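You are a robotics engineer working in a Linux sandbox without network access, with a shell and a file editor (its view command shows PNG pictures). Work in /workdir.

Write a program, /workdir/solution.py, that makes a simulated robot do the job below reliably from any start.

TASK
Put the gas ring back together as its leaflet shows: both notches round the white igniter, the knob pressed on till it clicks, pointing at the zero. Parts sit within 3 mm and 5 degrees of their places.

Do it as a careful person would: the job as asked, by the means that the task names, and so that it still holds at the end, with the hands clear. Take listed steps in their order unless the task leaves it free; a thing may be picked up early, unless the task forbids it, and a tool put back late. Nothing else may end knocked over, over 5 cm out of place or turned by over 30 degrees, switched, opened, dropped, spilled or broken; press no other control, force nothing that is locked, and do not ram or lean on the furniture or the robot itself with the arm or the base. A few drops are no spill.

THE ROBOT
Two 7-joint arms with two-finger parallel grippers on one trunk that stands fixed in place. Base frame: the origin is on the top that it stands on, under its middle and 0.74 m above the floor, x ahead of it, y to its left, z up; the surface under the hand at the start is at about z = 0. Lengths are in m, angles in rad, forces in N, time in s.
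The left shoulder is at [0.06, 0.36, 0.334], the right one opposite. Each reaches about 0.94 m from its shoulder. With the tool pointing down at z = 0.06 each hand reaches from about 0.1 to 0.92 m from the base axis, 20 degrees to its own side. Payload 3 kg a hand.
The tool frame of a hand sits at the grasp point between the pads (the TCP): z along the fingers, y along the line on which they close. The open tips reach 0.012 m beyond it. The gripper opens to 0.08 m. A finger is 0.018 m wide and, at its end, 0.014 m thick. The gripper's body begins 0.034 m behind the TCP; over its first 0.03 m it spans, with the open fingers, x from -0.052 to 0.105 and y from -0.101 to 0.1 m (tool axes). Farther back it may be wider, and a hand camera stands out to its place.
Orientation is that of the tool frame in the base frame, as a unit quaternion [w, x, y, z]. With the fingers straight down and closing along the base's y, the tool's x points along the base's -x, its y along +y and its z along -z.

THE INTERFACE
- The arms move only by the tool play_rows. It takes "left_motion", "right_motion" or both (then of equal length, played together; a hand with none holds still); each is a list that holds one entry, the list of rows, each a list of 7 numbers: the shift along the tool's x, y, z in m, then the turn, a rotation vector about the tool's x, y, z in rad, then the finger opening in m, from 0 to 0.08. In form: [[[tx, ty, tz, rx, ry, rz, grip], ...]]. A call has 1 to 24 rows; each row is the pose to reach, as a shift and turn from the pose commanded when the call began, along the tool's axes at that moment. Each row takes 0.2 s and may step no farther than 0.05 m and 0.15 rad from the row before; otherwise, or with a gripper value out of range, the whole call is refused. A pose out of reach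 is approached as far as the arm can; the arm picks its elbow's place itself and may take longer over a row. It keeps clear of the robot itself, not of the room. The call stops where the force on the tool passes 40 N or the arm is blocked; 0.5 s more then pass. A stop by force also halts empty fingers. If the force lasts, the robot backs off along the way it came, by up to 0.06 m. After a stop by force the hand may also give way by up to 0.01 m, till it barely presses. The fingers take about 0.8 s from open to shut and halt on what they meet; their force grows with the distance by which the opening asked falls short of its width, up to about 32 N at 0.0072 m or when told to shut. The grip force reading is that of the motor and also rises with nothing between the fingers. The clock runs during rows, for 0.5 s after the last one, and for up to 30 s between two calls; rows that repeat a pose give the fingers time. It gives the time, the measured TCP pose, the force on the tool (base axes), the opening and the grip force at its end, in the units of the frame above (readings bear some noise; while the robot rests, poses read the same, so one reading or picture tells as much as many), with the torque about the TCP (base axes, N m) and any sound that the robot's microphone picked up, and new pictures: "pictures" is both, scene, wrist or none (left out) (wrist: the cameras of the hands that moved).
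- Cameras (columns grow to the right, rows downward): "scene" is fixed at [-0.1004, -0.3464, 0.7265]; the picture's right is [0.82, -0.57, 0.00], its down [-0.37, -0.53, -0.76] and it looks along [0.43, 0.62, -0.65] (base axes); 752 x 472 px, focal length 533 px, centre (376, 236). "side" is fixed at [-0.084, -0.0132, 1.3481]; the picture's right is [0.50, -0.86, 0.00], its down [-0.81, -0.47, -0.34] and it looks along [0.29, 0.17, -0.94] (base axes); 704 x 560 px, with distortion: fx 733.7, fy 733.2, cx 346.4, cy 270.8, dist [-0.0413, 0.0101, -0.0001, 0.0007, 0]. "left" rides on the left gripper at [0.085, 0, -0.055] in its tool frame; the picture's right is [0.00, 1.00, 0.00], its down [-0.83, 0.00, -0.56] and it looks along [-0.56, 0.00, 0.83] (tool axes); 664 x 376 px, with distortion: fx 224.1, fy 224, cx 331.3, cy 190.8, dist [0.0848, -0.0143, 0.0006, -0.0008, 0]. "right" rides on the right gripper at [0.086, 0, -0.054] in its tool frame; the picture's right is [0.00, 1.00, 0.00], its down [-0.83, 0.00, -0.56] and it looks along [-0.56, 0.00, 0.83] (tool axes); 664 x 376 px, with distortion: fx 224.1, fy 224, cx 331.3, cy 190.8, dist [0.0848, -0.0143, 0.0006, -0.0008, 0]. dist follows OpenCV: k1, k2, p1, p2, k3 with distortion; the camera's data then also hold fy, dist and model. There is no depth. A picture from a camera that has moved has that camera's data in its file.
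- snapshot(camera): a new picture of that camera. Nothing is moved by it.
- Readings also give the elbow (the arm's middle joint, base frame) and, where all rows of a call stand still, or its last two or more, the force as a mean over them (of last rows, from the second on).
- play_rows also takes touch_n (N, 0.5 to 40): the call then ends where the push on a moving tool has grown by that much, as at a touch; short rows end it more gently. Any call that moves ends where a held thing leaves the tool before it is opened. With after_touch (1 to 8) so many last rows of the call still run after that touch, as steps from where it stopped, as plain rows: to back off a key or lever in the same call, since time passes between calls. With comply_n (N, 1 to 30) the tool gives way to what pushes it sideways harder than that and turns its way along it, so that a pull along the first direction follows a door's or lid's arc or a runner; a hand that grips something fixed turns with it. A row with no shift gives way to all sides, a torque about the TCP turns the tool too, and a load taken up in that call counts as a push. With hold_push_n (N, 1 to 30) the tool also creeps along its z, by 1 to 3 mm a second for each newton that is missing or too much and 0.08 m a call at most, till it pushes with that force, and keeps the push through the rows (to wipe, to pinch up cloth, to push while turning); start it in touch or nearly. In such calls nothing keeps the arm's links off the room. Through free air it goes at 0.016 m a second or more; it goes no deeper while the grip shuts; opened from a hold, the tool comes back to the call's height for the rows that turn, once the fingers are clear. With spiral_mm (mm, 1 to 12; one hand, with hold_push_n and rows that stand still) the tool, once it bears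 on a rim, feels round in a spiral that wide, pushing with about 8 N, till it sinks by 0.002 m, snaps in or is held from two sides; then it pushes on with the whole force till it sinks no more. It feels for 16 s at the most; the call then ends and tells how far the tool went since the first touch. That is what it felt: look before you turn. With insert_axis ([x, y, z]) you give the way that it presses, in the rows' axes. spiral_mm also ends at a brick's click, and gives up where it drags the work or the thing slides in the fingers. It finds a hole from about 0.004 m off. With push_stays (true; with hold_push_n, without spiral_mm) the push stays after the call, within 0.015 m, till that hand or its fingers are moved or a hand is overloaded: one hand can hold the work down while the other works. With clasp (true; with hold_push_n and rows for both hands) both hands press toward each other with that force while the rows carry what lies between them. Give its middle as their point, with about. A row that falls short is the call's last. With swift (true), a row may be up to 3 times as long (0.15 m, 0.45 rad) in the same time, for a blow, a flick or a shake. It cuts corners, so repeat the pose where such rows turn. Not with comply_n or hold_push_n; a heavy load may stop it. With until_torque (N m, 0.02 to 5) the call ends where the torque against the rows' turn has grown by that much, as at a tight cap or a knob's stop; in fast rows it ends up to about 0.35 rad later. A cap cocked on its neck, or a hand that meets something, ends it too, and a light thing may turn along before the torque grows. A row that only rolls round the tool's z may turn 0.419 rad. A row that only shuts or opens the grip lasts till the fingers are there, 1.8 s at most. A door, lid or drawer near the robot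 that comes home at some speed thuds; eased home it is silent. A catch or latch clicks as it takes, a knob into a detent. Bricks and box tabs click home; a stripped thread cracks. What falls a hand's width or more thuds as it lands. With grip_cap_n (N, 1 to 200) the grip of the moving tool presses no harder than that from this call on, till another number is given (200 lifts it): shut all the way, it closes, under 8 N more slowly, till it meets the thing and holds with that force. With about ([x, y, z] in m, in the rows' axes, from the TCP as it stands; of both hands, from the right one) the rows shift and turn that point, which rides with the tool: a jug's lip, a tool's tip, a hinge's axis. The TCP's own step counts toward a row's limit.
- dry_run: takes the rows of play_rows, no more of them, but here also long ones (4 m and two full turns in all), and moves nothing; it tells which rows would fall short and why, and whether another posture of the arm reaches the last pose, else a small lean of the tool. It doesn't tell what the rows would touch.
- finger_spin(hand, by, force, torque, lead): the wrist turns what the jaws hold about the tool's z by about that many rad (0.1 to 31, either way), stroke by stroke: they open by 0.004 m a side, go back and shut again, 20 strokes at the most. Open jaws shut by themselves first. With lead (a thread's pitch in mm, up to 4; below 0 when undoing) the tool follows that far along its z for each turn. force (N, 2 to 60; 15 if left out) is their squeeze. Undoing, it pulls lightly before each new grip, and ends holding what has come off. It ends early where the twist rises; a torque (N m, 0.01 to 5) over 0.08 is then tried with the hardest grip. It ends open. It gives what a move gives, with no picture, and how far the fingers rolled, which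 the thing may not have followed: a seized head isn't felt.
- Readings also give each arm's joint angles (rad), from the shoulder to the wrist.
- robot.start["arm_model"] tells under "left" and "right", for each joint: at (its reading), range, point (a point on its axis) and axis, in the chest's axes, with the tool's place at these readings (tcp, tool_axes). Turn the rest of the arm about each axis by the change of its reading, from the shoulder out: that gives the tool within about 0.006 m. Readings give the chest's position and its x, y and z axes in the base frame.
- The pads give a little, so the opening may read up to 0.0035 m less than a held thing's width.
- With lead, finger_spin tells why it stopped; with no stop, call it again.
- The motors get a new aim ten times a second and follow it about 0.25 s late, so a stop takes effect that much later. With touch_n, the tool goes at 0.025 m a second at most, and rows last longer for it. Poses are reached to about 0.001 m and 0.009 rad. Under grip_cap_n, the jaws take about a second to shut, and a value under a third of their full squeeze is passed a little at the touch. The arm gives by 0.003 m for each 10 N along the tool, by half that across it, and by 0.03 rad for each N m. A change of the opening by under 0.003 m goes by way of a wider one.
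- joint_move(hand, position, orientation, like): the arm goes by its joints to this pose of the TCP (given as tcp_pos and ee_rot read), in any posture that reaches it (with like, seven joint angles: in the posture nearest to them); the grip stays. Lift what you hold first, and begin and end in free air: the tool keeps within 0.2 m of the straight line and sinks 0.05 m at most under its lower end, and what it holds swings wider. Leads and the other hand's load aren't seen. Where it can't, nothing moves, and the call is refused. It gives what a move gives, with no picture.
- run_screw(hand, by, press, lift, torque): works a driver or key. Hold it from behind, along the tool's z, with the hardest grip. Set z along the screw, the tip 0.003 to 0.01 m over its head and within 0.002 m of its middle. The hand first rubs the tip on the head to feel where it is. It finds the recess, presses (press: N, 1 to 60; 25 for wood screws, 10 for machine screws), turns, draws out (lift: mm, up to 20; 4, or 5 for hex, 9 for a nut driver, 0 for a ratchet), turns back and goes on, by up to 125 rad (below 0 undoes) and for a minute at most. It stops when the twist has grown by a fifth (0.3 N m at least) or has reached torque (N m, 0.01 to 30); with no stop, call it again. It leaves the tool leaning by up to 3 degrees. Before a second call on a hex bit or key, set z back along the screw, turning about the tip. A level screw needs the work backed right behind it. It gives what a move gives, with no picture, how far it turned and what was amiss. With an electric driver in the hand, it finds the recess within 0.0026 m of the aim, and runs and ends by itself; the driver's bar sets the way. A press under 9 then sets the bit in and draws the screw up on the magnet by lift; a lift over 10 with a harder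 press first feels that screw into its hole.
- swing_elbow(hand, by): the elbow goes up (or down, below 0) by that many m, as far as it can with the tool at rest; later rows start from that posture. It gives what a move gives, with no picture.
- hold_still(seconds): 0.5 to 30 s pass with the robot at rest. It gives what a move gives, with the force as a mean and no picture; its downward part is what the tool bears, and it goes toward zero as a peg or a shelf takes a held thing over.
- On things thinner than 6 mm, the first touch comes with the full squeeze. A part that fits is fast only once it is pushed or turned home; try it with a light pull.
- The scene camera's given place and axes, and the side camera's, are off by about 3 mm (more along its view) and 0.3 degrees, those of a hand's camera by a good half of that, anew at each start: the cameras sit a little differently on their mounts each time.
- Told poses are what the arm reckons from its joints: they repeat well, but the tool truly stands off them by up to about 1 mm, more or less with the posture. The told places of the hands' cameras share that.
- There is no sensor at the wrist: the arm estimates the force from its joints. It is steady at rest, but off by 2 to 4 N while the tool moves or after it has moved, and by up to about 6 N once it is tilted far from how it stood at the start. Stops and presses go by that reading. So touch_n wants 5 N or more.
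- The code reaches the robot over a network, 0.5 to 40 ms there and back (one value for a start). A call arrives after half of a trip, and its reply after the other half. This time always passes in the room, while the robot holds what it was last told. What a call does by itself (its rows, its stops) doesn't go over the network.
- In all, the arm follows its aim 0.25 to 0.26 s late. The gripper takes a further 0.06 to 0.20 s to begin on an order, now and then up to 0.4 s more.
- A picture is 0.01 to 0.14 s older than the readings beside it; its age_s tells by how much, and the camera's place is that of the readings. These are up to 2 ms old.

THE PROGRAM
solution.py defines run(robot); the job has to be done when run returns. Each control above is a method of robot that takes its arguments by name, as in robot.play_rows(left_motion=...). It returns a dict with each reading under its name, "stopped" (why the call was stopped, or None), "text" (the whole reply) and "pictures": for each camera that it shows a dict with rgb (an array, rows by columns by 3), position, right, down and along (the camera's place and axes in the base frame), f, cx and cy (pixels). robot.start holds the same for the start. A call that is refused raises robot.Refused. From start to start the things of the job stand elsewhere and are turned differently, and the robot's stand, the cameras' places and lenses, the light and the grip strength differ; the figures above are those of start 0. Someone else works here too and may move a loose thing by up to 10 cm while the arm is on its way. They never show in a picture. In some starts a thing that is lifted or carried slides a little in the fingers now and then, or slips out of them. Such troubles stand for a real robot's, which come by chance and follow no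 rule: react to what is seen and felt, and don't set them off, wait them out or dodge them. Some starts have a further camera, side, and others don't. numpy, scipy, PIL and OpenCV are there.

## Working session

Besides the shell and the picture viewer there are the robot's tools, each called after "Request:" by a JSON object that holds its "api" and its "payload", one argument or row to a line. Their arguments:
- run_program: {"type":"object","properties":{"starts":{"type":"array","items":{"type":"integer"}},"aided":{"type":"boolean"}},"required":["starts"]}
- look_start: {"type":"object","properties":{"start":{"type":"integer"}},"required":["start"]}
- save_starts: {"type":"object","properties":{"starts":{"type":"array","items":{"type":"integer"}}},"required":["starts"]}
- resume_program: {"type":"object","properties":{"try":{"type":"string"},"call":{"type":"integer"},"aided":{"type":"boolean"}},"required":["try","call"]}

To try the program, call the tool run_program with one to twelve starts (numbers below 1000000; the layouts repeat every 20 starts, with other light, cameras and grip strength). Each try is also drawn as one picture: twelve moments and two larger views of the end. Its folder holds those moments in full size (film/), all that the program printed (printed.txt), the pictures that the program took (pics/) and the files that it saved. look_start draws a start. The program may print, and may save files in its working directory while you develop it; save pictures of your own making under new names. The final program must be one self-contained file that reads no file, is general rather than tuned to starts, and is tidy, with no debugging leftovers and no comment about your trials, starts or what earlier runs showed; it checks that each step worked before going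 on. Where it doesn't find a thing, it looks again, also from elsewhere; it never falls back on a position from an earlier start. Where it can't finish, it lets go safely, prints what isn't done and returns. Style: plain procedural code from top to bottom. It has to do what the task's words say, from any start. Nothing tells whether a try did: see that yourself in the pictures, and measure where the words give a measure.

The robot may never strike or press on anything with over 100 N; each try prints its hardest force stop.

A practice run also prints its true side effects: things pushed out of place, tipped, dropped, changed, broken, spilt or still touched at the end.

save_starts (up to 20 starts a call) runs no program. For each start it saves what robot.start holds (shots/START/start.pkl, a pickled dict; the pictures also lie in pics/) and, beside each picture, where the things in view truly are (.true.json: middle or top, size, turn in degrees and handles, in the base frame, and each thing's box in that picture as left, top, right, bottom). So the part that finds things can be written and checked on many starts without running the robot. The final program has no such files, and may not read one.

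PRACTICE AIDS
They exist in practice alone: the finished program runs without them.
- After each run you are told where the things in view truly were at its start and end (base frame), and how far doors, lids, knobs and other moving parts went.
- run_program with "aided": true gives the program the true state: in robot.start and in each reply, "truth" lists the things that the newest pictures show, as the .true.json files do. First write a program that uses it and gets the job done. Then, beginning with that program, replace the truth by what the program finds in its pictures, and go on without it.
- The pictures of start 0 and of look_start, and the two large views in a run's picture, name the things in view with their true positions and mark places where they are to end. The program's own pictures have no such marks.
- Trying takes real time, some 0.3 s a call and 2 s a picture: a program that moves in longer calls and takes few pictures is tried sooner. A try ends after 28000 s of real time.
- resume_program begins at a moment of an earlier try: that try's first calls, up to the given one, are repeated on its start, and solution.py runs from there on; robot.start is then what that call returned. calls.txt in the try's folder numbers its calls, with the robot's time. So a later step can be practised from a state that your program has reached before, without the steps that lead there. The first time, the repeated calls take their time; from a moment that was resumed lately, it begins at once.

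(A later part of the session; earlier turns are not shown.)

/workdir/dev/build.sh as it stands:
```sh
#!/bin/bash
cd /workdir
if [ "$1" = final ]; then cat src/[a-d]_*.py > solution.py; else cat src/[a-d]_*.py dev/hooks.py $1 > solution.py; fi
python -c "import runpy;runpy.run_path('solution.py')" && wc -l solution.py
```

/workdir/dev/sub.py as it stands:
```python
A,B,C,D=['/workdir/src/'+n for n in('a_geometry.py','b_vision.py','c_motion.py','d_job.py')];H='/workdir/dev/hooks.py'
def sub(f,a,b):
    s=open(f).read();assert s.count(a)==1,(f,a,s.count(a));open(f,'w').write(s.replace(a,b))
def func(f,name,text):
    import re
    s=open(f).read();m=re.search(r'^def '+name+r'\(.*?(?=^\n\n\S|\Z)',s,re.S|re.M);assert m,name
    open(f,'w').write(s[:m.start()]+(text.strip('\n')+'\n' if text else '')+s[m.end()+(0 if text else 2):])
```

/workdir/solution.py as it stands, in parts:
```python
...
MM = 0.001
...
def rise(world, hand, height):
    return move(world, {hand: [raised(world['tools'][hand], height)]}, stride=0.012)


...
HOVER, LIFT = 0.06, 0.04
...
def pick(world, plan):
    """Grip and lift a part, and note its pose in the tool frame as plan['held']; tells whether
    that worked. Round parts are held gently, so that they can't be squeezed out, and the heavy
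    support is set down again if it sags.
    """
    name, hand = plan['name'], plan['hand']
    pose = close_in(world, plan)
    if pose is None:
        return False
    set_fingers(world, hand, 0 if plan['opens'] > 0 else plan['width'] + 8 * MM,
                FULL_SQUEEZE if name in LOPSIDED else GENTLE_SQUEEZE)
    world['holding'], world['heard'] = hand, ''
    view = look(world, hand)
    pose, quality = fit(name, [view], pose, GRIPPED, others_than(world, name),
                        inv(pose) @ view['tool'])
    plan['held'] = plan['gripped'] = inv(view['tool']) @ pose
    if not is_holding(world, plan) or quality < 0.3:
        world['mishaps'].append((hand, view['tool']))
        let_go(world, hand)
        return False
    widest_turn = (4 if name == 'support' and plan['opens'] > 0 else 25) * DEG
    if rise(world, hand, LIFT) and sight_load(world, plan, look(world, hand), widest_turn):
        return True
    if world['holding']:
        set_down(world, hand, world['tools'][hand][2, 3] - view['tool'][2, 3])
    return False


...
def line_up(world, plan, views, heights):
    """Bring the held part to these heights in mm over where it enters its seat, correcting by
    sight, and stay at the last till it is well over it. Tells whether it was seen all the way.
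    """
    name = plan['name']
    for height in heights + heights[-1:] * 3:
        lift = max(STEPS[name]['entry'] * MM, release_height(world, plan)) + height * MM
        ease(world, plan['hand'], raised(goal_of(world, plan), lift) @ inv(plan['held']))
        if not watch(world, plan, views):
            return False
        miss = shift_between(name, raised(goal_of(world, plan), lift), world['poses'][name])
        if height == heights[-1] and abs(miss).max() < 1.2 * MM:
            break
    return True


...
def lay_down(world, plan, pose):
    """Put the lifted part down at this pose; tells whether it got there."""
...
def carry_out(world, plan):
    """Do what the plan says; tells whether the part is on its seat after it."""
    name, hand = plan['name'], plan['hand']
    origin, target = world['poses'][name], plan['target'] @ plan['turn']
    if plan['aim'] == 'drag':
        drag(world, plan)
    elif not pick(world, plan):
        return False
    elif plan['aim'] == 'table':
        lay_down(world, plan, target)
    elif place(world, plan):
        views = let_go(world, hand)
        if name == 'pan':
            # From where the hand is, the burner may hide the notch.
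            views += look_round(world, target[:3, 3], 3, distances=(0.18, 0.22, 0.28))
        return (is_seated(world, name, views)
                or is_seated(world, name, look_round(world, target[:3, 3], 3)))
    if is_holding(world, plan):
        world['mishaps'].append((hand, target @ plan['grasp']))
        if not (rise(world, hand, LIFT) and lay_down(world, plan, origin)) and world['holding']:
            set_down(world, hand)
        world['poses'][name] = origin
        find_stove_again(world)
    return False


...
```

```bash
cd /workdir && dev/build.sh final; for d in runs/042_*; do echo == $d; grep -E "PLAN|LOWER.*False|CALL|SEARCH|CARRYFAIL|PICK.*None|EXC|END" $d/log.txt | cut -c1-190; done
```

```text
1784 solution.py
== runs/042_start111
   98 PLAN pan left call 57 pitch 14 r0.328 tw2 yaw-91 -> r0.396 tw8 yaw-15 cost 2.0 (362.8 459.9 58.0|-90.0 0.0 0.0) w2 J-0.5,0.1,-0.5,2.0,0.1,1.1,-0.8 seat
  164 PLAN crown left call 103 pitch 0 r0.483 tw53 yaw40 -> r0.318 tw57 yaw30 cost 9.1 (362.5 460.1 64.2|-90.0 0.0 0.0) w57 J-0.1,-0.4,-0.3,2.9,-0.3,0.5,-2.6 seat
  202 PLAN cap left call 136 pitch 0 r0.419 tw-72 yaw-75 -> r0.319 tw-63 yaw-90 cost 2.2 (362.4 460.2 79.2|-15.0 0.0 -0.0) w58 J-0.3,-0.4,-0.0,3.0,-0.0,0.5,0.2 seat
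  236 PLAN support left call 169 pitch 7 r0.357 tw-26 yaw-11 -> r0.386 tw30 yaw-0 cost 1.2 (362.7 459.7 58.1|90.0 0.1 -0.0) w6 J-0.0,-0.5,-0.4,3.0,-0.3,0.6,-1.7 seat
  272 PLAN star left call 203 pitch 0 r0.352 tw-40 yaw-108 -> r0.319 tw-19 yaw-45 cost 1.9 (362.5 460.7 99.8|89.8 0.0 -0.0) w48 J-0.2,-0.3,-0.1,2.7,-0.1,0.8,-0.2 seat
  317 PLAN collar left call 260 pitch 28 r0.507 tw-16 yaw-90 -> r0.309 tw46 yaw30 cost 12.2 (243.9 460.3 58.6|120.0 0.1 0.1) w40 J-0.4,0.1,-0.6,1.9,0.1,1.1,-0.8 seat
  370 PLAN knob left call 323 pitch 0 r0.528 tw61 yaw-14 -> r0.341 tw79 yaw105 cost 11.0 (169.3 682.7 0.0|-135.0 0.0 0.0) w36 J-0.4,0.1,-0.7,1.9,0.1,1.1,-0.8 table
  415 CALL 343 play_rows left [-0.2, -1.9, 1.6] 0.0354 stopped in row 6 (left hand): the force on the tool changed by as much as was asked; the commanded pose now lies on the row's line, as 
  475 SEARCH knob (170.3 682.5 0.0|-133.3 0.0 0.0) T([0.169, 0.683] y-133.0 t0 z0.0)
  489 PLAN knob left call 370 pitch 28 r0.364 tw-24 yaw-13 -> r0.308 tw46 yaw30 cost 8.2 (243.6 460.1 66.5|-90.0 0.0 0.1) w36 J0.5,-0.7,-0.6,2.6,-0.4,1.2,-0.4 seat
  522 CALL 397 play_rows left [0.2, -0.8, 4.0] 0.0347 stopped in row 3 (left hand): the force on the tool changed by as much as was asked; the commanded pose now lies on the row's line, as f
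  523 CALL 398 play_rows left [-1.4, -1.4, 3.1] 0.0347 stopped in row 3 (left hand): the force on the tool changed by as much as was asked; the commanded pose now lies on the row's line, as 
  524 CALL 399 play_rows left [0.3, -1.5, 3.1] 0.0347 stopped in row 3 (left hand): the force on the tool changed by as much as was asked; the commanded pose now lies on the row's line, as f
  525 LOWER knob False T([0.243, 0.46] y-89.0 t1 z0.067)
  530 CALL 406 play_rows left [0.1, 2.3, -2.0] 0.0347 heard: snap
  545 END cpu 59 rss 281
== runs/042_start118
   98 PLAN pan left call 54 pitch 0 r0.346 tw-78 yaw167 -> r0.355 tw-20 yaw-60 cost 0.6 (361.1 359.8 58.0|-90.0 0.0 0.0) w2 J-0.5,-0.2,-0.4,2.2,-0.1,1.1,-0.7 seat
  168 PLAN crown left call 101 pitch 14 r0.559 tw94 yaw79 -> r0.339 tw6 yaw-45 cost 5.8 (361.2 359.6 64.2|-90.0 0.1 0.1) w57 J0.2,-0.5,-0.3,2.9,-0.3,0.7,-2.6 seat
  220 PLAN cap left call 137 pitch 7 r0.420 tw-53 yaw-75 -> r0.326 tw31 yaw-15 cost 6.1 (361.5 359.6 79.1|59.9 -0.0 -0.0) w58 J-0.0,-0.3,0.1,2.9,-0.2,0.8,-0.6 seat
  252 PLAN support left call 169 pitch 7 r0.331 tw71 yaw83 -> r0.372 tw45 yaw-0 cost 1.3 (361.3 359.7 58.0|-0.0 0.0 0.0) w6 J0.1,-0.4,-0.1,2.9,-0.1,0.8,-0.2 seat
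  292 PLAN star left call 203 pitch 14 r0.434 tw-19 yaw-95 -> r0.339 tw6 yaw-45 cost 3.6 (361.3 359.8 99.8|89.9 -0.1 0.0) w48 J0.1,-0.3,-0.1,2.8,-0.0,0.8,0.0 seat
  334 PLAN collar right call 246 pitch 14 r0.597 tw-73 yaw15 -> r0.787 tw-74 yaw45 cost 11.4 (242.6 359.9 58.7|29.9 -0.1 -0.0) w40 J0.4,-0.6,-0.5,2.6,-0.3,1.1,-0.5 seat
  351 CALL 257 play_rows right [0.2, 0.5, 0.3] 0.021 stopped in row 5 (right hand): the held thing left the tool; the commanded pose is now the measured one
  353 PICK collar None 0.021 0.1
  385 SEARCH collar (449.3 33.3 0.0|0.0 0.0 0.0) T([0.45, 0.034] y-24.0 t0 z0.0)
  401 PLAN collar right call 330 pitch 28 r0.588 tw20 yaw120 -> r0.722 tw-143 yaw-30 cost 13.2 (242.6 359.9 58.7|-150.1 0.1 0.0) w40 J0.3,-0.6,-0.5,2.6,-0.3,1.1,-0.5 seat
  472 PLAN knob left call 413 pitch 7 r0.643 tw17 yaw-63 -> r0.318 tw77 yaw-30 cost 23.2 (189.5 93.1 0.0|-45.0 0.0 0.0) w36 J-0.7,-0.2,-0.3,2.2,-0.0,1.1,-0.7 table
  624 SEARCH knob (189.3 92.4 0.0|-44.6 0.0 0.0) T([0.19, 0.092] y-45.0 t0 z0.0)
  644 PLAN knob right call 474 pitch 28 r0.529 tw-94 yaw15 -> r0.722 tw-143 yaw-30 cost 8.2 (241.9 360.2 66.9|-90.0 -0.0 0.0) w36 J-0.8,-0.6,0.5,2.6,0.3,1.1,-1.1 seat
  671 CALL 494 play_rows right [-0.3, 1.4, 0.7] 0.0353 right hand out of reach, approached as far as the arm can: row 2 (row 2: the arm would meet the other arm; short by 0.006 m and 0.0 rad
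  672 CALL 496 play_rows right [-0.3, 1.1, 0.9] 0.0353 right hand out of reach, approached as far as the arm can: row 1 (row 1: the arm would meet the other arm; short by 0.004 m and 0.0 rad
  673 CALL 498 play_rows right [-0.1, 1.2, 0.6] 0.0353 right hand out of reach, approached as far as the arm can: row 1 (row 1: the arm would meet the other arm; short by 0.004 m and 0.0 rad
  674 CALL 500 play_rows right [0.0, 1.3, 0.6] 0.0353 right hand out of reach, approached as far as the arm can: row 1 (row 1: the arm would meet the other arm; short by 0.004 m and 0.0 rad)
  675 CALL 502 play_rows right [0.0, 1.3, 0.6] 0.0353 right hand out of reach, approached as far as the arm can: row 1 (row 1: the arm would meet the other arm; short by 0.004 m and 0.0 rad)
  676 CALL 504 play_rows right [0.0, 1.3, 0.6] 0.0353 right hand out of reach, approached as far as the arm can: row 1 (row 1: the arm would meet the other arm; short by 0.004 m and 0.0 rad)
  677 CALL 506 play_rows right [0.1, 1.5, 0.5] 0.0353 right hand out of reach, approached as far as the arm can: row 1 (row 1: the arm would meet the other arm; short by 0.004 m and 0.0 rad)
  680 CALL 509 play_rows right [0.2, 1.6, 0.4] 0.0349 right hand out of reach, approached as far as the arm can: row 2 (row 2: the arm would meet the other arm; short by 0.004 m and 0.0 rad)
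  681 LOWER knob False T([0.243, 0.36] y-90.0 t0 z0.119)
  682 CALL 512 play_rows right [0.0, -0.2, 0.7] 0.0349 right hand out of reach, approached as far as the arm can: row 3 (row 3: the arm would meet the other arm; short by 0.005 m and 0.0 rad
  683 CALL 514 play_rows right [0.1, -0.1, 0.5] 0.0349 right hand out of reach, approached as far as the arm can: row 1 (row 1: the arm would meet the other arm; short by 0.004 m and 0.0 rad
  684 CALL 516 play_rows right [0.1, 0.0, 0.4] 0.0349 right hand out of reach, approached as far as the arm can: row 1 (row 1: the arm would meet the other arm; short by 0.004 m and 0.0 rad)
  685 CALL 518 play_rows right [0.0, 0.1, 0.5] 0.0349 right hand out of reach, approached as far as the arm can: row 1 (row 1: the arm would meet the other arm; short by 0.004 m and 0.0 rad)
  686 CALL 520 play_rows right [0.0, -0.1, 0.5] 0.0349 right hand out of reach, approached as far as the arm can: row 1 (row 1: the arm would meet the other arm; short by 0.004 m and 0.0 rad
  688 CALL 523 play_rows right [0.0, -0.1, 0.4] 0.0349 right hand out of reach, approached as far as the arm can: row 2 (row 2: the arm would meet the other arm; short by 0.004 m and 0.0 rad
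  689 LOWER knob False T([0.243, 0.36] y-90.0 t0 z0.121)
  690 CALL 526 play_rows right [-0.2, 1.7, 1.4] 0.0349 right hand out of reach, approached as far as the arm can: row 3 (row 3: the arm would meet the other arm; short by 0.005 m and 0.0 rad
  691 CALL 528 play_rows right [-0.3, 1.6, 1.4] 0.0349 right hand out of reach, approached as far as the arm can: row 1 (row 1: the arm would meet the other arm; short by 0.004 m and 0.0 rad
  692 CALL 530 play_rows right [-0.2, 1.7, 1.4] 0.0349 right hand out of reach, approached as far as the arm can: row 1 (row 1: the arm would meet the other arm; short by 0.004 m and 0.0 rad
  693 CALL 532 play_rows right [-0.2, 1.6, 1.3] 0.0349 right hand out of reach, approached as far as the arm can: row 1 (row 1: the arm would meet the other arm; short by 0.004 m and 0.0 rad
  694 CALL 534 play_rows right [-0.2, 1.4, 1.2] 0.0349 right hand out of reach, approached as far as the arm can: row 1 (row 1: the arm would meet the other arm; short by 0.004 m and 0.0 rad
  697 CALL 537 play_rows right [-0.5, 1.1, 1.2] 0.0349 right hand out of reach, approached as far as the arm can: row 2 (row 2: the arm would meet the other arm; short by 0.004 m and 0.0 rad
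  698 LOWER knob False T([0.243, 0.36] y-90.0 t0 z0.122)
  699 CALL 540 play_rows right [0.7, 0.4, 1.1] 0.0349 right hand out of reach, approached as far as the arm can: row 3 (row 3: the arm would meet the other arm; short by 0.006 m and 0.0 rad)
  700 CALL 542 play_rows right [0.6, 0.8, 0.7] 0.0349 right hand out of reach, approached as far as the arm can: row 1 (row 1: the arm would meet the other arm; short by 0.004 m and 0.0 rad)
  701 CALL 544 play_rows right [0.6, 0.7, 0.7] 0.0349 right hand out of reach, approached as far as the arm can: row 1 (row 1: the arm would meet the other arm; short by 0.004 m and 0.0 rad)
  702 CALL 546 play_rows right [0.6, 0.8, 0.9] 0.0349 right hand out of reach, approached as far as the arm can: row 1 (row 1: the arm would meet the other arm; short by 0.004 m and 0.0 rad)
  703 CALL 548 play_rows right [0.7, 0.7, 0.8] 0.0349 right hand out of reach, approached as far as the arm can: row 1 (row 1: the arm would meet the other arm; short by 0.004 m and 0.0 rad)
  705 CALL 551 play_rows right [0.3, 0.4, 0.9] 0.0349 right hand out of reach, approached as far as the arm can: row 4 (row 4: the arm would meet the other arm; short by 0.004 m and 0.0 rad)
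  707 LOWER knob False T([0.244, 0.36] y-90.0 t1 z0.12)
  708 CALL 554 play_rows right [0.5, -0.2, 0.6] 0.0349 right hand out of reach, approached as far as the arm can: row 3 (row 3: the arm would meet the other arm; short by 0.006 m and 0.0 rad
  709 CALL 556 play_rows right [0.6, -0.3, 0.6] 0.0349 right hand out of reach, approached as far as the arm can: row 1 (row 1: the arm would meet the other arm; short by 0.004 m and 0.0 rad
  710 CALL 558 play_rows right [0.6, -0.3, 0.7] 0.0349 right hand out of reach, approached as far as the arm can: row 1 (row 1: the arm would meet the other arm; short by 0.004 m and 0.0 rad
  711 CALL 560 play_rows right [0.4, 0.0, 0.7] 0.0349 right hand out of reach, approached as far as the arm can: row 1 (row 1: the arm would meet the other arm; short by 0.004 m and 0.0 rad)
  712 CALL 562 play_rows right [0.4, 0.1, 0.6] 0.0349 right hand out of reach, approached as far as the arm can: row 1 (row 1: the arm would meet the other arm; short by 0.004 m and 0.0 rad)
  714 CALL 565 play_rows right [0.3, 0.4, 0.3] 0.0349 right hand out of reach, approached as far as the arm can: row 2 (row 2: the arm would meet the other arm; short by 0.004 m and 0.0 rad)
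  715 LOWER knob False T([0.243, 0.36] y-90.0 t1 z0.123)
  716 CALL 568 play_rows right [-0.1, 0.5, 0.0] 0.0349 right hand out of reach, approached as far as the arm can: row 3 (row 3: the arm would meet the other arm; short by 0.005 m and 0.0 rad
  717 CALL 570 play_rows right [-0.1, 0.4, -0.2] 0.0349 right hand out of reach, approached as far as the arm can: row 1 (row 1: the arm would meet the other arm; short by 0.004 m and 0.0 ra
  718 CALL 572 play_rows right [0.1, 0.4, -0.1] 0.0349 right hand out of reach, approached as far as the arm can: row 1 (row 1: the arm would meet the other arm; short by 0.004 m and 0.0 rad
  719 CALL 574 play_rows right [-0.1, 0.3, 0.1] 0.0349 right hand out of reach, approached as far as the arm can: row 1 (row 1: the arm would meet the other arm; short by 0.004 m and 0.0 rad
  720 CALL 576 play_rows right [0.0, 0.1, 0.3] 0.0349 right hand out of reach, approached as far as the arm can: row 1 (row 1: the arm would meet the other arm; short by 0.004 m and 0.0 rad)
  723 CALL 579 play_rows right [-0.1, 0.1, 0.2] 0.0349 right hand out of reach, approached as far as the arm can: row 2 (row 2: the arm would meet the other arm; short by 0.004 m and 0.0 rad
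  724 LOWER knob False T([0.243, 0.36] y-90.0 t1 z0.124)
  726 CALL 584 play_rows right [-0.4, 1.9, 0.6] 0.0 stopped in row 21 (right hand): the held thing left the tool; the commanded pose is now the measured one
  737 CARRYFAIL (244.6 358.8 198.2 0.0
  831 SEARCH knob (175.3 90.2 0.0|-49.9 0.0 0.0) T([0.176, 0.09] y-49.0 t0 z0.0)
  850 PLAN knob left call 699 pitch 28 r0.330 tw105 yaw10 -> r0.274 tw26 yaw-30 cost 13.0 (243.5 360.0 66.7|-89.9 -0.0 0.1) w36 J-0.5,-0.2,-0.4,2.2,-0.1,1.1,-0.7 seat
  913 CALL 728 play_rows left [2.7, -3.7, -4.9] 0.0349 heard: snap | stopped in row 6 (left hand): the force on the tool changed by as much as was asked; the commanded pose now lies on the r
  926 END cpu 148 rss 332
== runs/042_start38
  102 PLAN pan left call 55 pitch 0 r0.347 tw-78 yaw167 -> r0.356 tw-20 yaw-60 cost 1.6 (362.2 360.1 58.0|-90.0 0.0 0.0) w2 J-1.0,-0.1,0.0,2.2,0.0,1.1,-0.8 seat
  148 CALL 83 play_rows left [-0.3, 1.5, 0.3] 0.0012 stopped in row 18 (left hand): the force on the tool changed by as much as was asked; the commanded pose now lies on the row's line, as f
  270 SEARCH pan (361.9 361.0 57.5|-85.7 -0.4 -0.3) T([0.362, 0.361] y-86.0 t0 z0.058)
  270 PLAN pan left call 140 pitch 0 r0.356 tw-17 yaw-56 -> r0.356 tw-20 yaw-60 cost 1.1 (361.8 360.1 58.3|-90.0 -0.0 0.1) w2 J-0.0,-0.5,-0.0,2.9,-0.0,0.7,-2.8 seat
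  337 PLAN crown left call 184 pitch 21 r0.589 tw79 yaw64 -> r0.345 tw-4 yaw-60 cost 4.5 (361.7 360.2 64.3|-90.0 -0.0 0.1) w57 J-0.0,-0.5,-0.0,2.9,-0.0,0.7,-2.8 seat
  379 CALL 211 play_rows left [-1.4, -0.1, 0.7] 0.0569 stopped in row 12 (left hand): the force on the tool changed by as much as was asked; the commanded pose now lies on the row's line, as
  387 PLAN cap left call 219 pitch 7 r0.420 tw-53 yaw-75 -> r0.326 tw31 yaw-15 cost 6.1 (361.8 360.1 79.3|60.0 0.0 -0.1) w58 J-0.2,-0.4,0.4,2.9,-0.2,0.8,-0.8 seat
  420 PLAN support left call 252 pitch 7 r0.331 tw71 yaw84 -> r0.372 tw45 yaw0 cost 1.3 (362.2 360.2 58.1|0.0 -0.0 -0.0) w6 J-0.1,-0.4,0.2,2.9,0.1,0.8,-0.3 seat
  460 PLAN star left call 286 pitch 14 r0.435 tw-19 yaw-95 -> r0.340 tw6 yaw-45 cost 3.6 (362.6 360.3 99.7|89.8 -0.0 -0.0) w48 J-0.2,-0.3,0.2,2.8,0.1,0.8,-0.1 seat
  503 PLAN collar right call 374 pitch 28 r0.589 tw20 yaw120 -> r0.722 tw-143 yaw-30 cost 12.2 (243.0 360.0 58.6|-150.0 0.1 0.1) w40 J0.4,-0.6,-0.6,2.6,-0.3,1.2,-0.5 seat
  572 PLAN knob right call 456 pitch 7 r0.652 tw-11 yaw71 -> r0.479 tw28 yaw150 cost 26.6 (190.8 93.4 0.0|-0.0 0.0 0.0) w36 J-0.5,-0.5,0.2,2.6,0.1,1.1,-0.9 table
  719 SEARCH knob (191.1 92.6 0.0|-1.1 0.0 0.0) T([0.19, 0.093] y-1.0 t0 z0.0)
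  734 PLAN knob right call 579 pitch 28 r0.568 tw-57 yaw59 -> r0.723 tw-143 yaw-30 cost 11.1 (243.6 360.2 66.4|-90.0 0.0 0.0) w36 J-0.6,-0.6,0.4,2.6,0.2,1.1,-1.0 seat
  793 CALL 608 play_rows right [0.6, -2.2, 8.1] 0.0348 heard: snap
  817 END cpu 168 rss 288
== runs/042_start98
   99 PLAN pan left call 54 pitch 0 r0.348 tw-77 yaw168 -> r0.355 tw-20 yaw-60 cost 0.6 (360.9 359.3 58.0|-90.0 0.0 0.0) w2 J-0.4,-0.2,-0.5,2.3,-0.1,1.1,-0.7 seat
  122 CALL 65 play_rows left [-0.4, -1.8, -0.7] 0.0136 stopped in row 1 (left hand): the force on the tool passed its limit at 40 N (the readings are from after the stop); the commanded pose
  128 PICK pan None 0.08 0.2
  189 SEARCH pan (188.2 92.4 0.0|137.9 0.0 0.0) T([0.189, 0.094] y138.0 t0 z0.0)
  195 PLAN pan right call 100 pitch 0 r0.522 tw-105 yaw18 -> r0.719 tw37 yaw150 cost 2.0 (360.9 359.3 58.0|-90.0 0.0 0.0) w2 J0.8,0.2,0.4,2.2,0.1,1.1,0.5 seat
  268 PLAN crown left call 149 pitch 21 r0.575 tw92 yaw79 -> r0.359 tw9 yaw-45 cost 3.5 (361.2 359.5 64.0|-90.0 0.0 -0.0) w57 J0.2,-0.5,-0.3,2.9,-0.2,0.7,-2.7 seat
  311 CALL 177 play_rows left [-1.3, -2.6, -1.9] 0.0562 stopped in row 3 (left hand): the force on the tool changed by as much as was asked; the commanded pose now lies on the row's line, as
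  312 LOWER crown False T([0.362, 0.359] y-90.0 t2 z0.073)
  317 CALL 185 play_rows left [-1.4, -3.2, 0.0] 0.0562 stopped in row 4 (left hand): the force on the tool changed by as much as was asked; the commanded pose now lies on the row's line, as 
  319 LOWER crown False T([0.364, 0.359] y-90.0 t1 z0.073)
  332 PLAN cap left call 201 pitch 0 r0.424 tw-41 yaw-60 -> r0.301 tw-45 yaw-90 cost 3.3 (361.1 359.9 79.3|-30.0 0.0 -0.0) w58 J-0.0,-0.3,0.1,2.8,-0.2,0.9,-0.5 seat
  366 PLAN support left call 234 pitch 7 r0.330 tw71 yaw84 -> r0.372 tw45 yaw-0 cost 1.3 (361.6 360.3 57.7|-0.0 0.0 -0.0) w6 J0.1,-0.5,-0.1,3.0,-0.1,0.6,-1.5 seat
  461 SEARCH support (231.1 567.4 0.0|83.6 0.0 0.0) T([0.232, 0.568] y174.0 t0 z0.0)
  461 PLAN support left call 289 pitch 21 r0.335 tw71 yaw84 -> r0.409 tw47 yaw-14 cost 2.7 (379.3 262.6 57.6|-14.1 -0.1 -0.0) w42 J-0.9,-0.4,-0.2,2.7,0.1,1.2,0.3 seat
  513 PLAN star None
  534 SEARCH star (441.2 118.6 0.0|57.0 0.0 0.0) T([0.442, 0.119] y147.0 t0 z0.0)
  534 PLAN star left call 405 pitch 14 r0.488 tw4 yaw-78 -> r0.373 tw8 yaw-59 cost 6.7 (379.1 263.2 99.7|75.9 0.1 0.0) w48 J0.0,-0.4,0.6,2.7,0.4,0.8,0.6 seat
  552 PICK star None 0.0796 0.0
  565 SEARCH star (441.6 119.1 0.0|56.6 0.0 0.0) T([0.442, 0.119] y147.0 t0 z0.0)
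  579 PLAN star right call 434 pitch -14 r0.581 tw9 yaw102 -> r0.675 tw17 yaw121 cost 8.4 (379.1 263.2 99.7|75.9 0.1 0.0) w48 J-0.3,-0.5,0.1,2.6,0.1,1.1,-0.8 seat
  615 PLAN collar right call 467 pitch 0 r0.552 tw14 yaw105 -> r0.683 tw33 yaw151 cost 3.4 (263.3 291.6 58.5|45.9 0.0 0.0) w40 J0.6,0.6,0.6,1.7,-0.2,0.8,-1.0 seat
  660 PLAN knob right call 567 pitch 7 r0.651 tw-11 yaw72 -> r0.446 tw120 yaw-120 cost 19.6 (189.4 92.3 0.0|90.0 0.0 0.0) w36 J-0.4,-0.5,0.2,2.6,0.1,1.1,-0.9 table
  777 SEARCH knob (189.3 93.2 0.0|89.7 0.0 0.0) T([0.191, 0.094] y90.0 t0 z0.0)
  777 PLAN knob right call 613 pitch 7 r0.459 tw73 yaw-165 -> r0.691 tw-115 yaw1 cost 2.1 (263.5 291.4 66.8|-104.1 -0.0 0.0) w36 J0.7,0.1,0.6,2.2,0.2,1.2,0.5 seat
  823 CALL 642 play_rows right [-0.6, -1.1, 2.2] 0.0348 heard: snap | stopped in row 3 (right hand): the force on the tool changed by as much as was asked; the commanded pose now lies on the
  845 END cpu 101 rss 289
```

```bash
cd /workdir && sed -n '/PLAN pan left/,/PICK pan/p' runs/042_start98/log.txt | cut -c1-420; grep MOUNT runs/042_start98/log.txt; sed -n '/PLAN pan right/,/PICK pan/p' runs/042_start98/log.txt | cut -c1-220;  sed -n '/PLAN support left call 234/,/SEARCH support/p' runs/042_start98/log.txt | cut -c1-200; echo; for s in 118 38; do sed -n '/PLAN pan left call 5/,/PICK pan/p' runs/042_start$s/log.txt | tail -4| cut -c1-200; done
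```

```text
   99 PLAN pan left call 54 pitch 0 r0.348 tw-77 yaw168 -> r0.355 tw-20 yaw-60 cost 0.6 (360.9 359.3 58.0|-90.0 0.0 0.0) w2 J-0.4,-0.2,-0.5,2.3,-0.1,1.1,-0.7 seat
   99 CF travel left True 73 (176.2 32.5 76.4|-12.4 0.0 180.0) [-70.46, 0.35, 0.08, -76.96, -0.0, 0.0]
  117   f10 close_in pan v20/1 q0.67 [-0.73 -1.10 -0.57|-0.01 0.04 -0.60] (190.7 92.6 -0.6|137.0 0.0 -0.0) T([0.191, 0.094] y137.0 t0 z0.0)
  117   f11 close_in pan v20/1 q0.66 [-0.01 -0.02 -0.52|-0.01 0.04 -0.08] (190.7 92.6 -0.5|136.9 0.0 -0.0) T([0.191, 0.094] y137.0 t0 z0.0)
  120   f12 close_in pan v21/1 q0.59 [0.32 0.13 -0.77|0.04 -0.01 -0.44] (190.4 92.7 -0.8|136.5 -0.0 0.0) T([0.191, 0.094] y137.0 t0 z0.0)
  120   f13 close_in pan v21/2 q0.62 [-0.16 -0.03 -0.76|0.02 0.01 0.02] (190.5 92.6 -0.8|136.6 0.0 0.0) T([0.191, 0.094] y137.0 t0 z0.0)
  122   f14 close_in pan v22/1 q0.54 [0.04 -0.68 -0.47|0.00 0.03 1.08] (190.8 93.2 -0.5|137.6 0.0 0.0) T([0.191, 0.094] y137.0 t0 z0.0)
  122   f15 close_in pan v22/3 q0.56 [-0.36 0.35 -0.36|0.02 0.04 -0.36] (190.8 92.7 -0.4|137.3 0.0 0.0) T([0.191, 0.094] y137.0 t0 z0.0)
  122 CALL 65 play_rows left [-0.4, -1.8, -0.7] 0.0136 stopped in row 1 (left hand): the force on the tool passed its limit at 40 N (the readings are from after the stop); the commanded pose is now the measured one
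  123   f16 pick pan v23/1 q0.53 [1.11 0.27 -0.02|-0.05 0.13 1.14] (189.8 93.3 -0.4|138.4 0.2 -0.0) T([0.189, 0.094] y138.0 t0 z0.0)
  128 PICK pan None 0.08 0.2
   15 MOUNT [0.90 -1.06 -0.48|0.01 -0.03 -0.05] [-1.04 0.38 3.80|-0.07 0.01 -0.09]
   70 MOUNT [2.19 -2.19 -0.58|-0.06 0.01 -0.05] [0.18 -0.71 3.74|-0.07 0.05 -0.03]
  195 PLAN pan right call 100 pitch 0 r0.522 tw-105 yaw18 -> r0.719 tw37 yaw150 cost 2.0 (360.9 359.3 58.0|-90.0 0.0 0.0) w2 J0.8,0.2,0.4,2.2,0.1,1.1,0.5 seat
  195 CF travel right True 8 (169.3 150.6 76.4|-162.1 0.0 -180.0) [77.91, 0.52, 0.08, -104.97, -0.0, 0.0]
  198   f19 close_in pan v32/1 q0.66 [0.55 -0.01 0.05|0.04 0.04 -0.49] (187.8 92.8 0.1|137.5 0.0 0.0) T([0.189, 0.094] y138.0 t0 z0.0)
  198   f20 close_in pan v32/1 q0.67 [-0.01 0.01 0.02|0.05 0.04 -0.08] (187.8 92.8 0.0|137.4 0.0 0.0) T([0.189, 0.094] y138.0 t0 z0.0)
  201   f21 close_in pan v33/1 q0.59 [0.16 0.18 -0.02|0.02 0.02 -0.10] (187.5 92.7 -0.0|137.4 0.0 0.0) T([0.189, 0.094] y138.0 t0 z0.0)
  201   f22 close_in pan v33/2 q0.64 [-0.11 -0.07 -0.08|0.05 0.07 -0.08] (187.7 92.7 -0.1|137.3 0.1 0.1) T([0.189, 0.094] y138.0 t0 z0.0)
  204   f23 close_in pan v34/1 q0.62 [-0.36 -0.13 0.28|0.00 -0.08 0.67] (187.9 92.6 0.3|138.0 -0.1 0.0) T([0.189, 0.094] y138.0 t0 z0.0)
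  204   f24 close_in pan v34/3 q0.58 [0.20 0.09 0.14|0.03 0.03 -0.47] (187.7 92.7 0.1|137.6 0.0 0.0) T([0.189, 0.094] y138.0 t0 z0.0)
  205   f25 pick pan v35/1 q0.64 [1.39 1.57 0.00|-0.01 -0.03 -1.65] (185.6 92.4 0.1|135.9 0.0 0.0) T([0.187, 0.093] y136.0 t0 z0.0)
  207   f26 sight_load pan v36/1 q0.68 [0.08 0.12 0.01|0.11 -0.08 -0.09]  
  207   f27 sight_load pan v36/1 q0.69 [0.62 0.37 0.51|-0.01 -0.43 0.04] T([0.187, 0.093] y136.0 t0 z0.04)
  207 PICK pan [-0.55 -0.31 0.28|-0.01 -0.26 -1.29] 0.0024 45.3
  366 PLAN support left call 234 pitch 7 r0.330 tw71 yaw84 -> r0.372 tw45 yaw-0 cost 1.3 (361.6 360.3 57.7|-0.0 0.0 -0.0) w6 J0.1,-0.5,-0.1,3.0,-0.1,0.6,-1.5 seat
  366 CF travel left True 34 (235.9 612.1 106.0|-96.4 -7.0 180.0) [57.18, 0.33, 0.11, 71.37, 7.0, 0.0]
  375   f114 close_in support v80/1 q0.96 [0.31 -0.54 -0.83|-0.03 0.00 -0.04] (231.4 567.6 -0.8|83.5 0.0 -0.0) T([0.231, 0.568] y174.0 t0 z0.0)
  375   f115 close_in support v80/1 q0.96 [-0.00 0.00 -0.83|-0.03 0.00 0.00] (231.4 567.6 -0.8|83.5 0.0 -0.0) T([0.231, 0.568] y174.0 t0 z0.0)
  378   f116 close_in support v81/1 q0.94 [-0.39 0.07 -0.71|-0.02 -0.01 0.03] (231.3 567.2 -0.7|83.5 -0.0 -0.0) T([0.231, 0.568] y174.0 t0 z0.0)
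  378   f117 close_in support v81/2 q0.94 [0.18 -0.03 -0.76|-0.03 -0.00 -0.01] (231.3 567.4 -0.8|83.5 -0.0 -0.0) T([0.231, 0.568] y174.0 t0 z0.0)
  380   f118 close_in support v82/1 q0.90 [0.28 0.25 -0.61|-0.03 -0.02 -0.03] (231.1 567.5 -0.6|83.5 -0.0 -0.0) T([0.231, 0.568] y174.0 t0 z0.0)
  380   f119 close_in support v82/3 q0.90 [-0.04 -0.19 -0.70|-0.01 -0.02 0.03] (231.3 567.5 -0.7|83.5 -0.0 -0.0) T([0.231, 0.568] y174.0 t0 z0.0)
  382   f120 pick support v83/1 q0.88 [0.03 0.11 0.07|-0.04 -0.02 -0.10] (231.2 567.5 -0.6|83.4 -0.0 -0.1) T([0.232, 0.568] y173.0 t0 z0.0)
  384   f121 sight_load support v84/1 q0.87 [-0.03 -0.03 0.05|-0.02 0.01 -0.02]  
  384   f122 sight_load support v84/1 q0.87 [-0.04 -0.02 0.07|-0.02 0.00 -0.02] T([0.23, 0.568] y174.0 t0 z0.04)
  384 PICK support [-0.37 -0.13 -0.23|0.16 -0.26 -0.01] 0.0058 45.1
  384 CF carry left True 33 (407.1 360.1 149.8|180.0 -6.8 -179.8) [0.11, 0.37, 0.15, 44.88, 6.78, -0.17]
  392   f123 sight_load support v85/1 q0.21 [0.31 -0.08 -0.24|-0.01 -0.32 -0.10]  
  392   f124 sight_load support v85/1 q0.82 [6.97 0.03 -7.66|-0.01 -8.72 -0.10] T([0.366, 0.361] y90.0 t9 z0.084)
  392   f125 sight_stove stove v85/1 q0.07 [0.27 0.41 0.19|0.00 0.00 -0.02]  
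  392  WATCH lost 0.0058
  393 CF carry left True 35 (236.1 613.2 87.5|-96.4 -15.5 -179.8) [59.47, 0.36, 0.09, 69.17, 15.47, -0.16]
  402   f126 sight_load support v86/1 q0.90 [0.02 -0.10 -0.03|-0.03 -0.03 0.09]  
  402   f127 sight_load support v86/1 q0.90 [0.01 -0.10 -0.03|-0.03 -0.03 0.09] T([0.232, 0.568] y174.0 t0 z0.041)
  411 LAID True
  411 CF travel left True 31 (409.5 443.2 251.6|60.0 -5.0 180.0) [11.23, 0.35, 0.25, -86.23, 5.0, 0.0]
  424 CF travel left True 17 (347.8 371.8 268.6|140.0 -22.0 180.0) [-6.25, 0.35, 0.27, 11.25, 22.0, 0.0]
  428 CF travel left True 13 (347.8 348.7 268.6|-140.0 -22.0 -180.0) [6.33, 0.35, 0.27, 78.67, 22.0, -0.0]
  434   f128 detect stove q0.66 (379.3 262.8 0.0|-104.1 0.0 0.0)
  434   f129 sight_stove stove v91/3 q0.67 [0.17 0.09 -0.43|0.07 -0.03 0.02]  
  434 CF travel left True 24 (230.9 613.2 230.3|180.0 -22.0 180.0) [45.54, 0.35, 0.23, -0.54, 22.0, 0.0]
  441 CF travel left True 17 (224.6 678.7 219.6|100.0 -5.0 180.0) [60.87, 0.34, 0.22, -95.87, 5.0, -0.0]
  453 CF travel left True 31 (235.2 608.0 230.3|-100.0 -22.0 -180.0) [59.81, 0.38, 0.23, 65.19, 22.0, -0.0]
  461   f130 sightings support v92 q0.85 (231.1 567.4 0.0|83.6 0.0 0.0) T([0.232, 0.568] y174.0 t0 z0.0) 
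  461 SEARCH support (231.1 567.4 0.0|83.6 0.0 0.0) T([0.232, 0.568] y174.0 t0 z0.0)

  122   f16 pick pan v23/1 q0.56 [3.36 0.67 0.38|-0.28 -0.13 3.01] (186.5 95.6 -0.4|139.5 -0.2 -0.3) T([0.188, 0.095] y140.0 t0 z0.0)
  124   f17 sight_load pan v24/1 q0.58 [0.10 0.11 -0.18|0.19 0.07 0.11]  
  124   f18 sight_load pan v24/1 q0.64 [-0.94 0.21 0.76|0.90 0.49 0.48] T([0.187, 0.094] y140.0 t0 z0.039)
  124 PICK pan [-0.09 0.36 -0.43|-0.25 -0.22 3.01] 0.0025 30.0
  128   f16 pick pan v23/1 q0.61 [3.01 1.50 0.11|-0.02 -0.09 2.94] (186.7 95.3 -0.3|140.1 -0.1 -0.0) T([0.187, 0.094] y140.0 t0 z0.0)
  129   f17 sight_load pan v24/1 q0.62 [-0.03 0.16 -0.45|0.31 0.31 0.06]  
  129   f18 sight_load pan v24/1 q0.67 [-0.87 0.13 0.20|0.65 0.67 0.25] T([0.188, 0.094] y140.0 t1 z0.038)
  129 PICK pan [-0.37 0.12 -0.00|0.18 0.18 3.10] 0.0024 27.3
```

View /workdir/runs/042_start98/film.png

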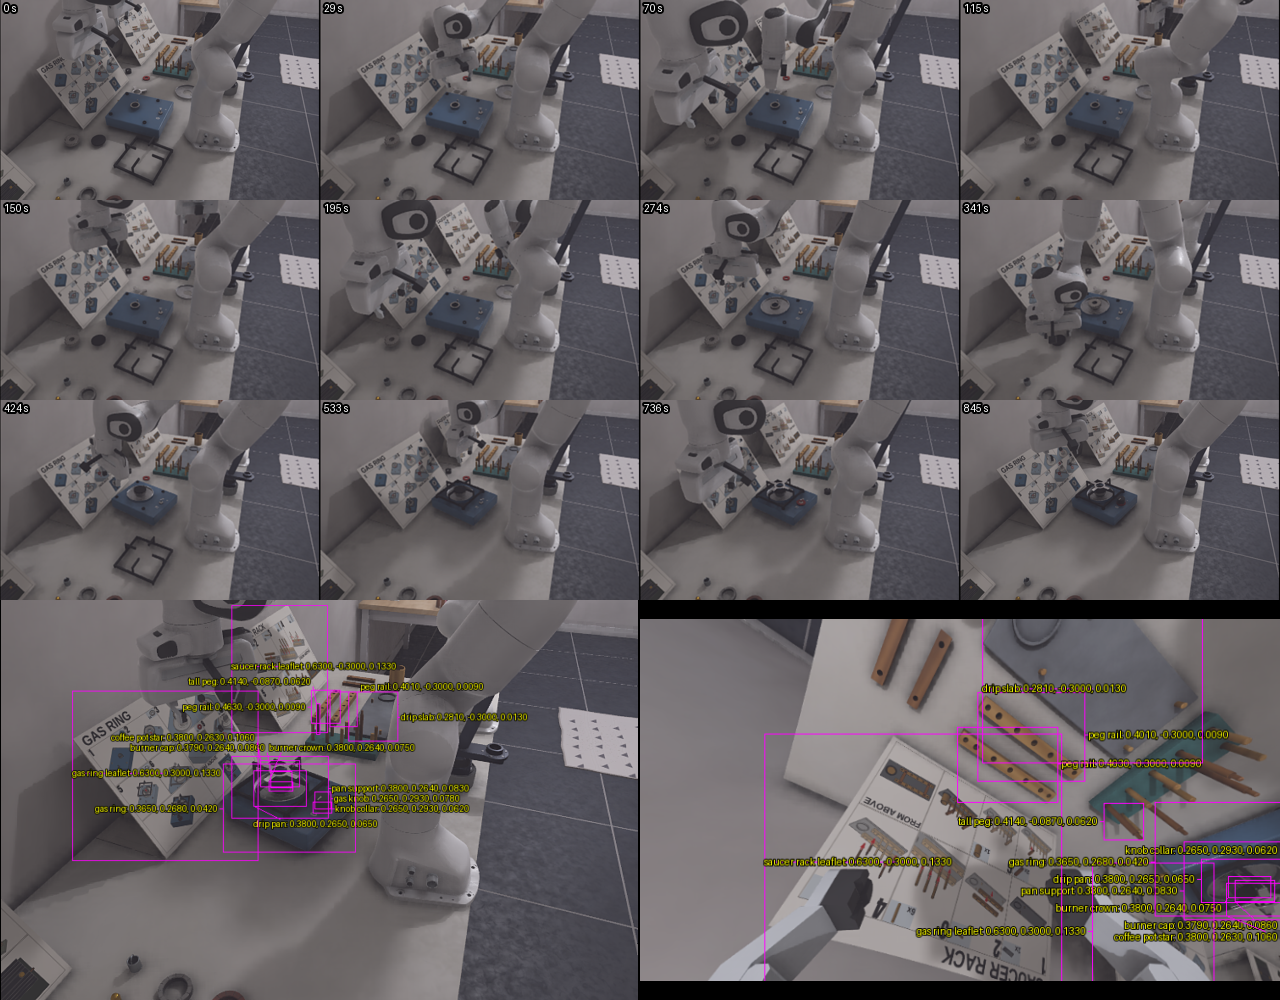

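```bash
cd /workdir && python - <<'E'
exec(open('/workdir/dev/sub.py').read())
sub(D,'''    sight, and stay at the last till it is well over it. Tells whether it was seen all the way.
''','''    sight, and stay at the last till it is well over it. Tells whether it was seen to get there.
''')
sub(D,'''        if height == heights[-1] and abs(miss).max() < 1.2 * MM:
            break
    return True
''','''        if height == heights[-1] and abs(miss).max() < 1.2 * MM:
            break
    return abs(miss).max() < 10 * MM
''')
sub(D,'''        if not (rise(world, hand, LIFT) and lay_down(world, plan, origin)) and world['holding']:
''','''        rise(world, hand, LIFT)
        if (world['reply']['stopped'] or not lay_down(world, plan, origin)) and world['holding']:
''')
E
dev/build.sh final; awk 'length>100' solution.py | wc -l; grep -c -i -E "truth|_log|pickle" solution.py
```

```text
1785 solution.py
0
0
```

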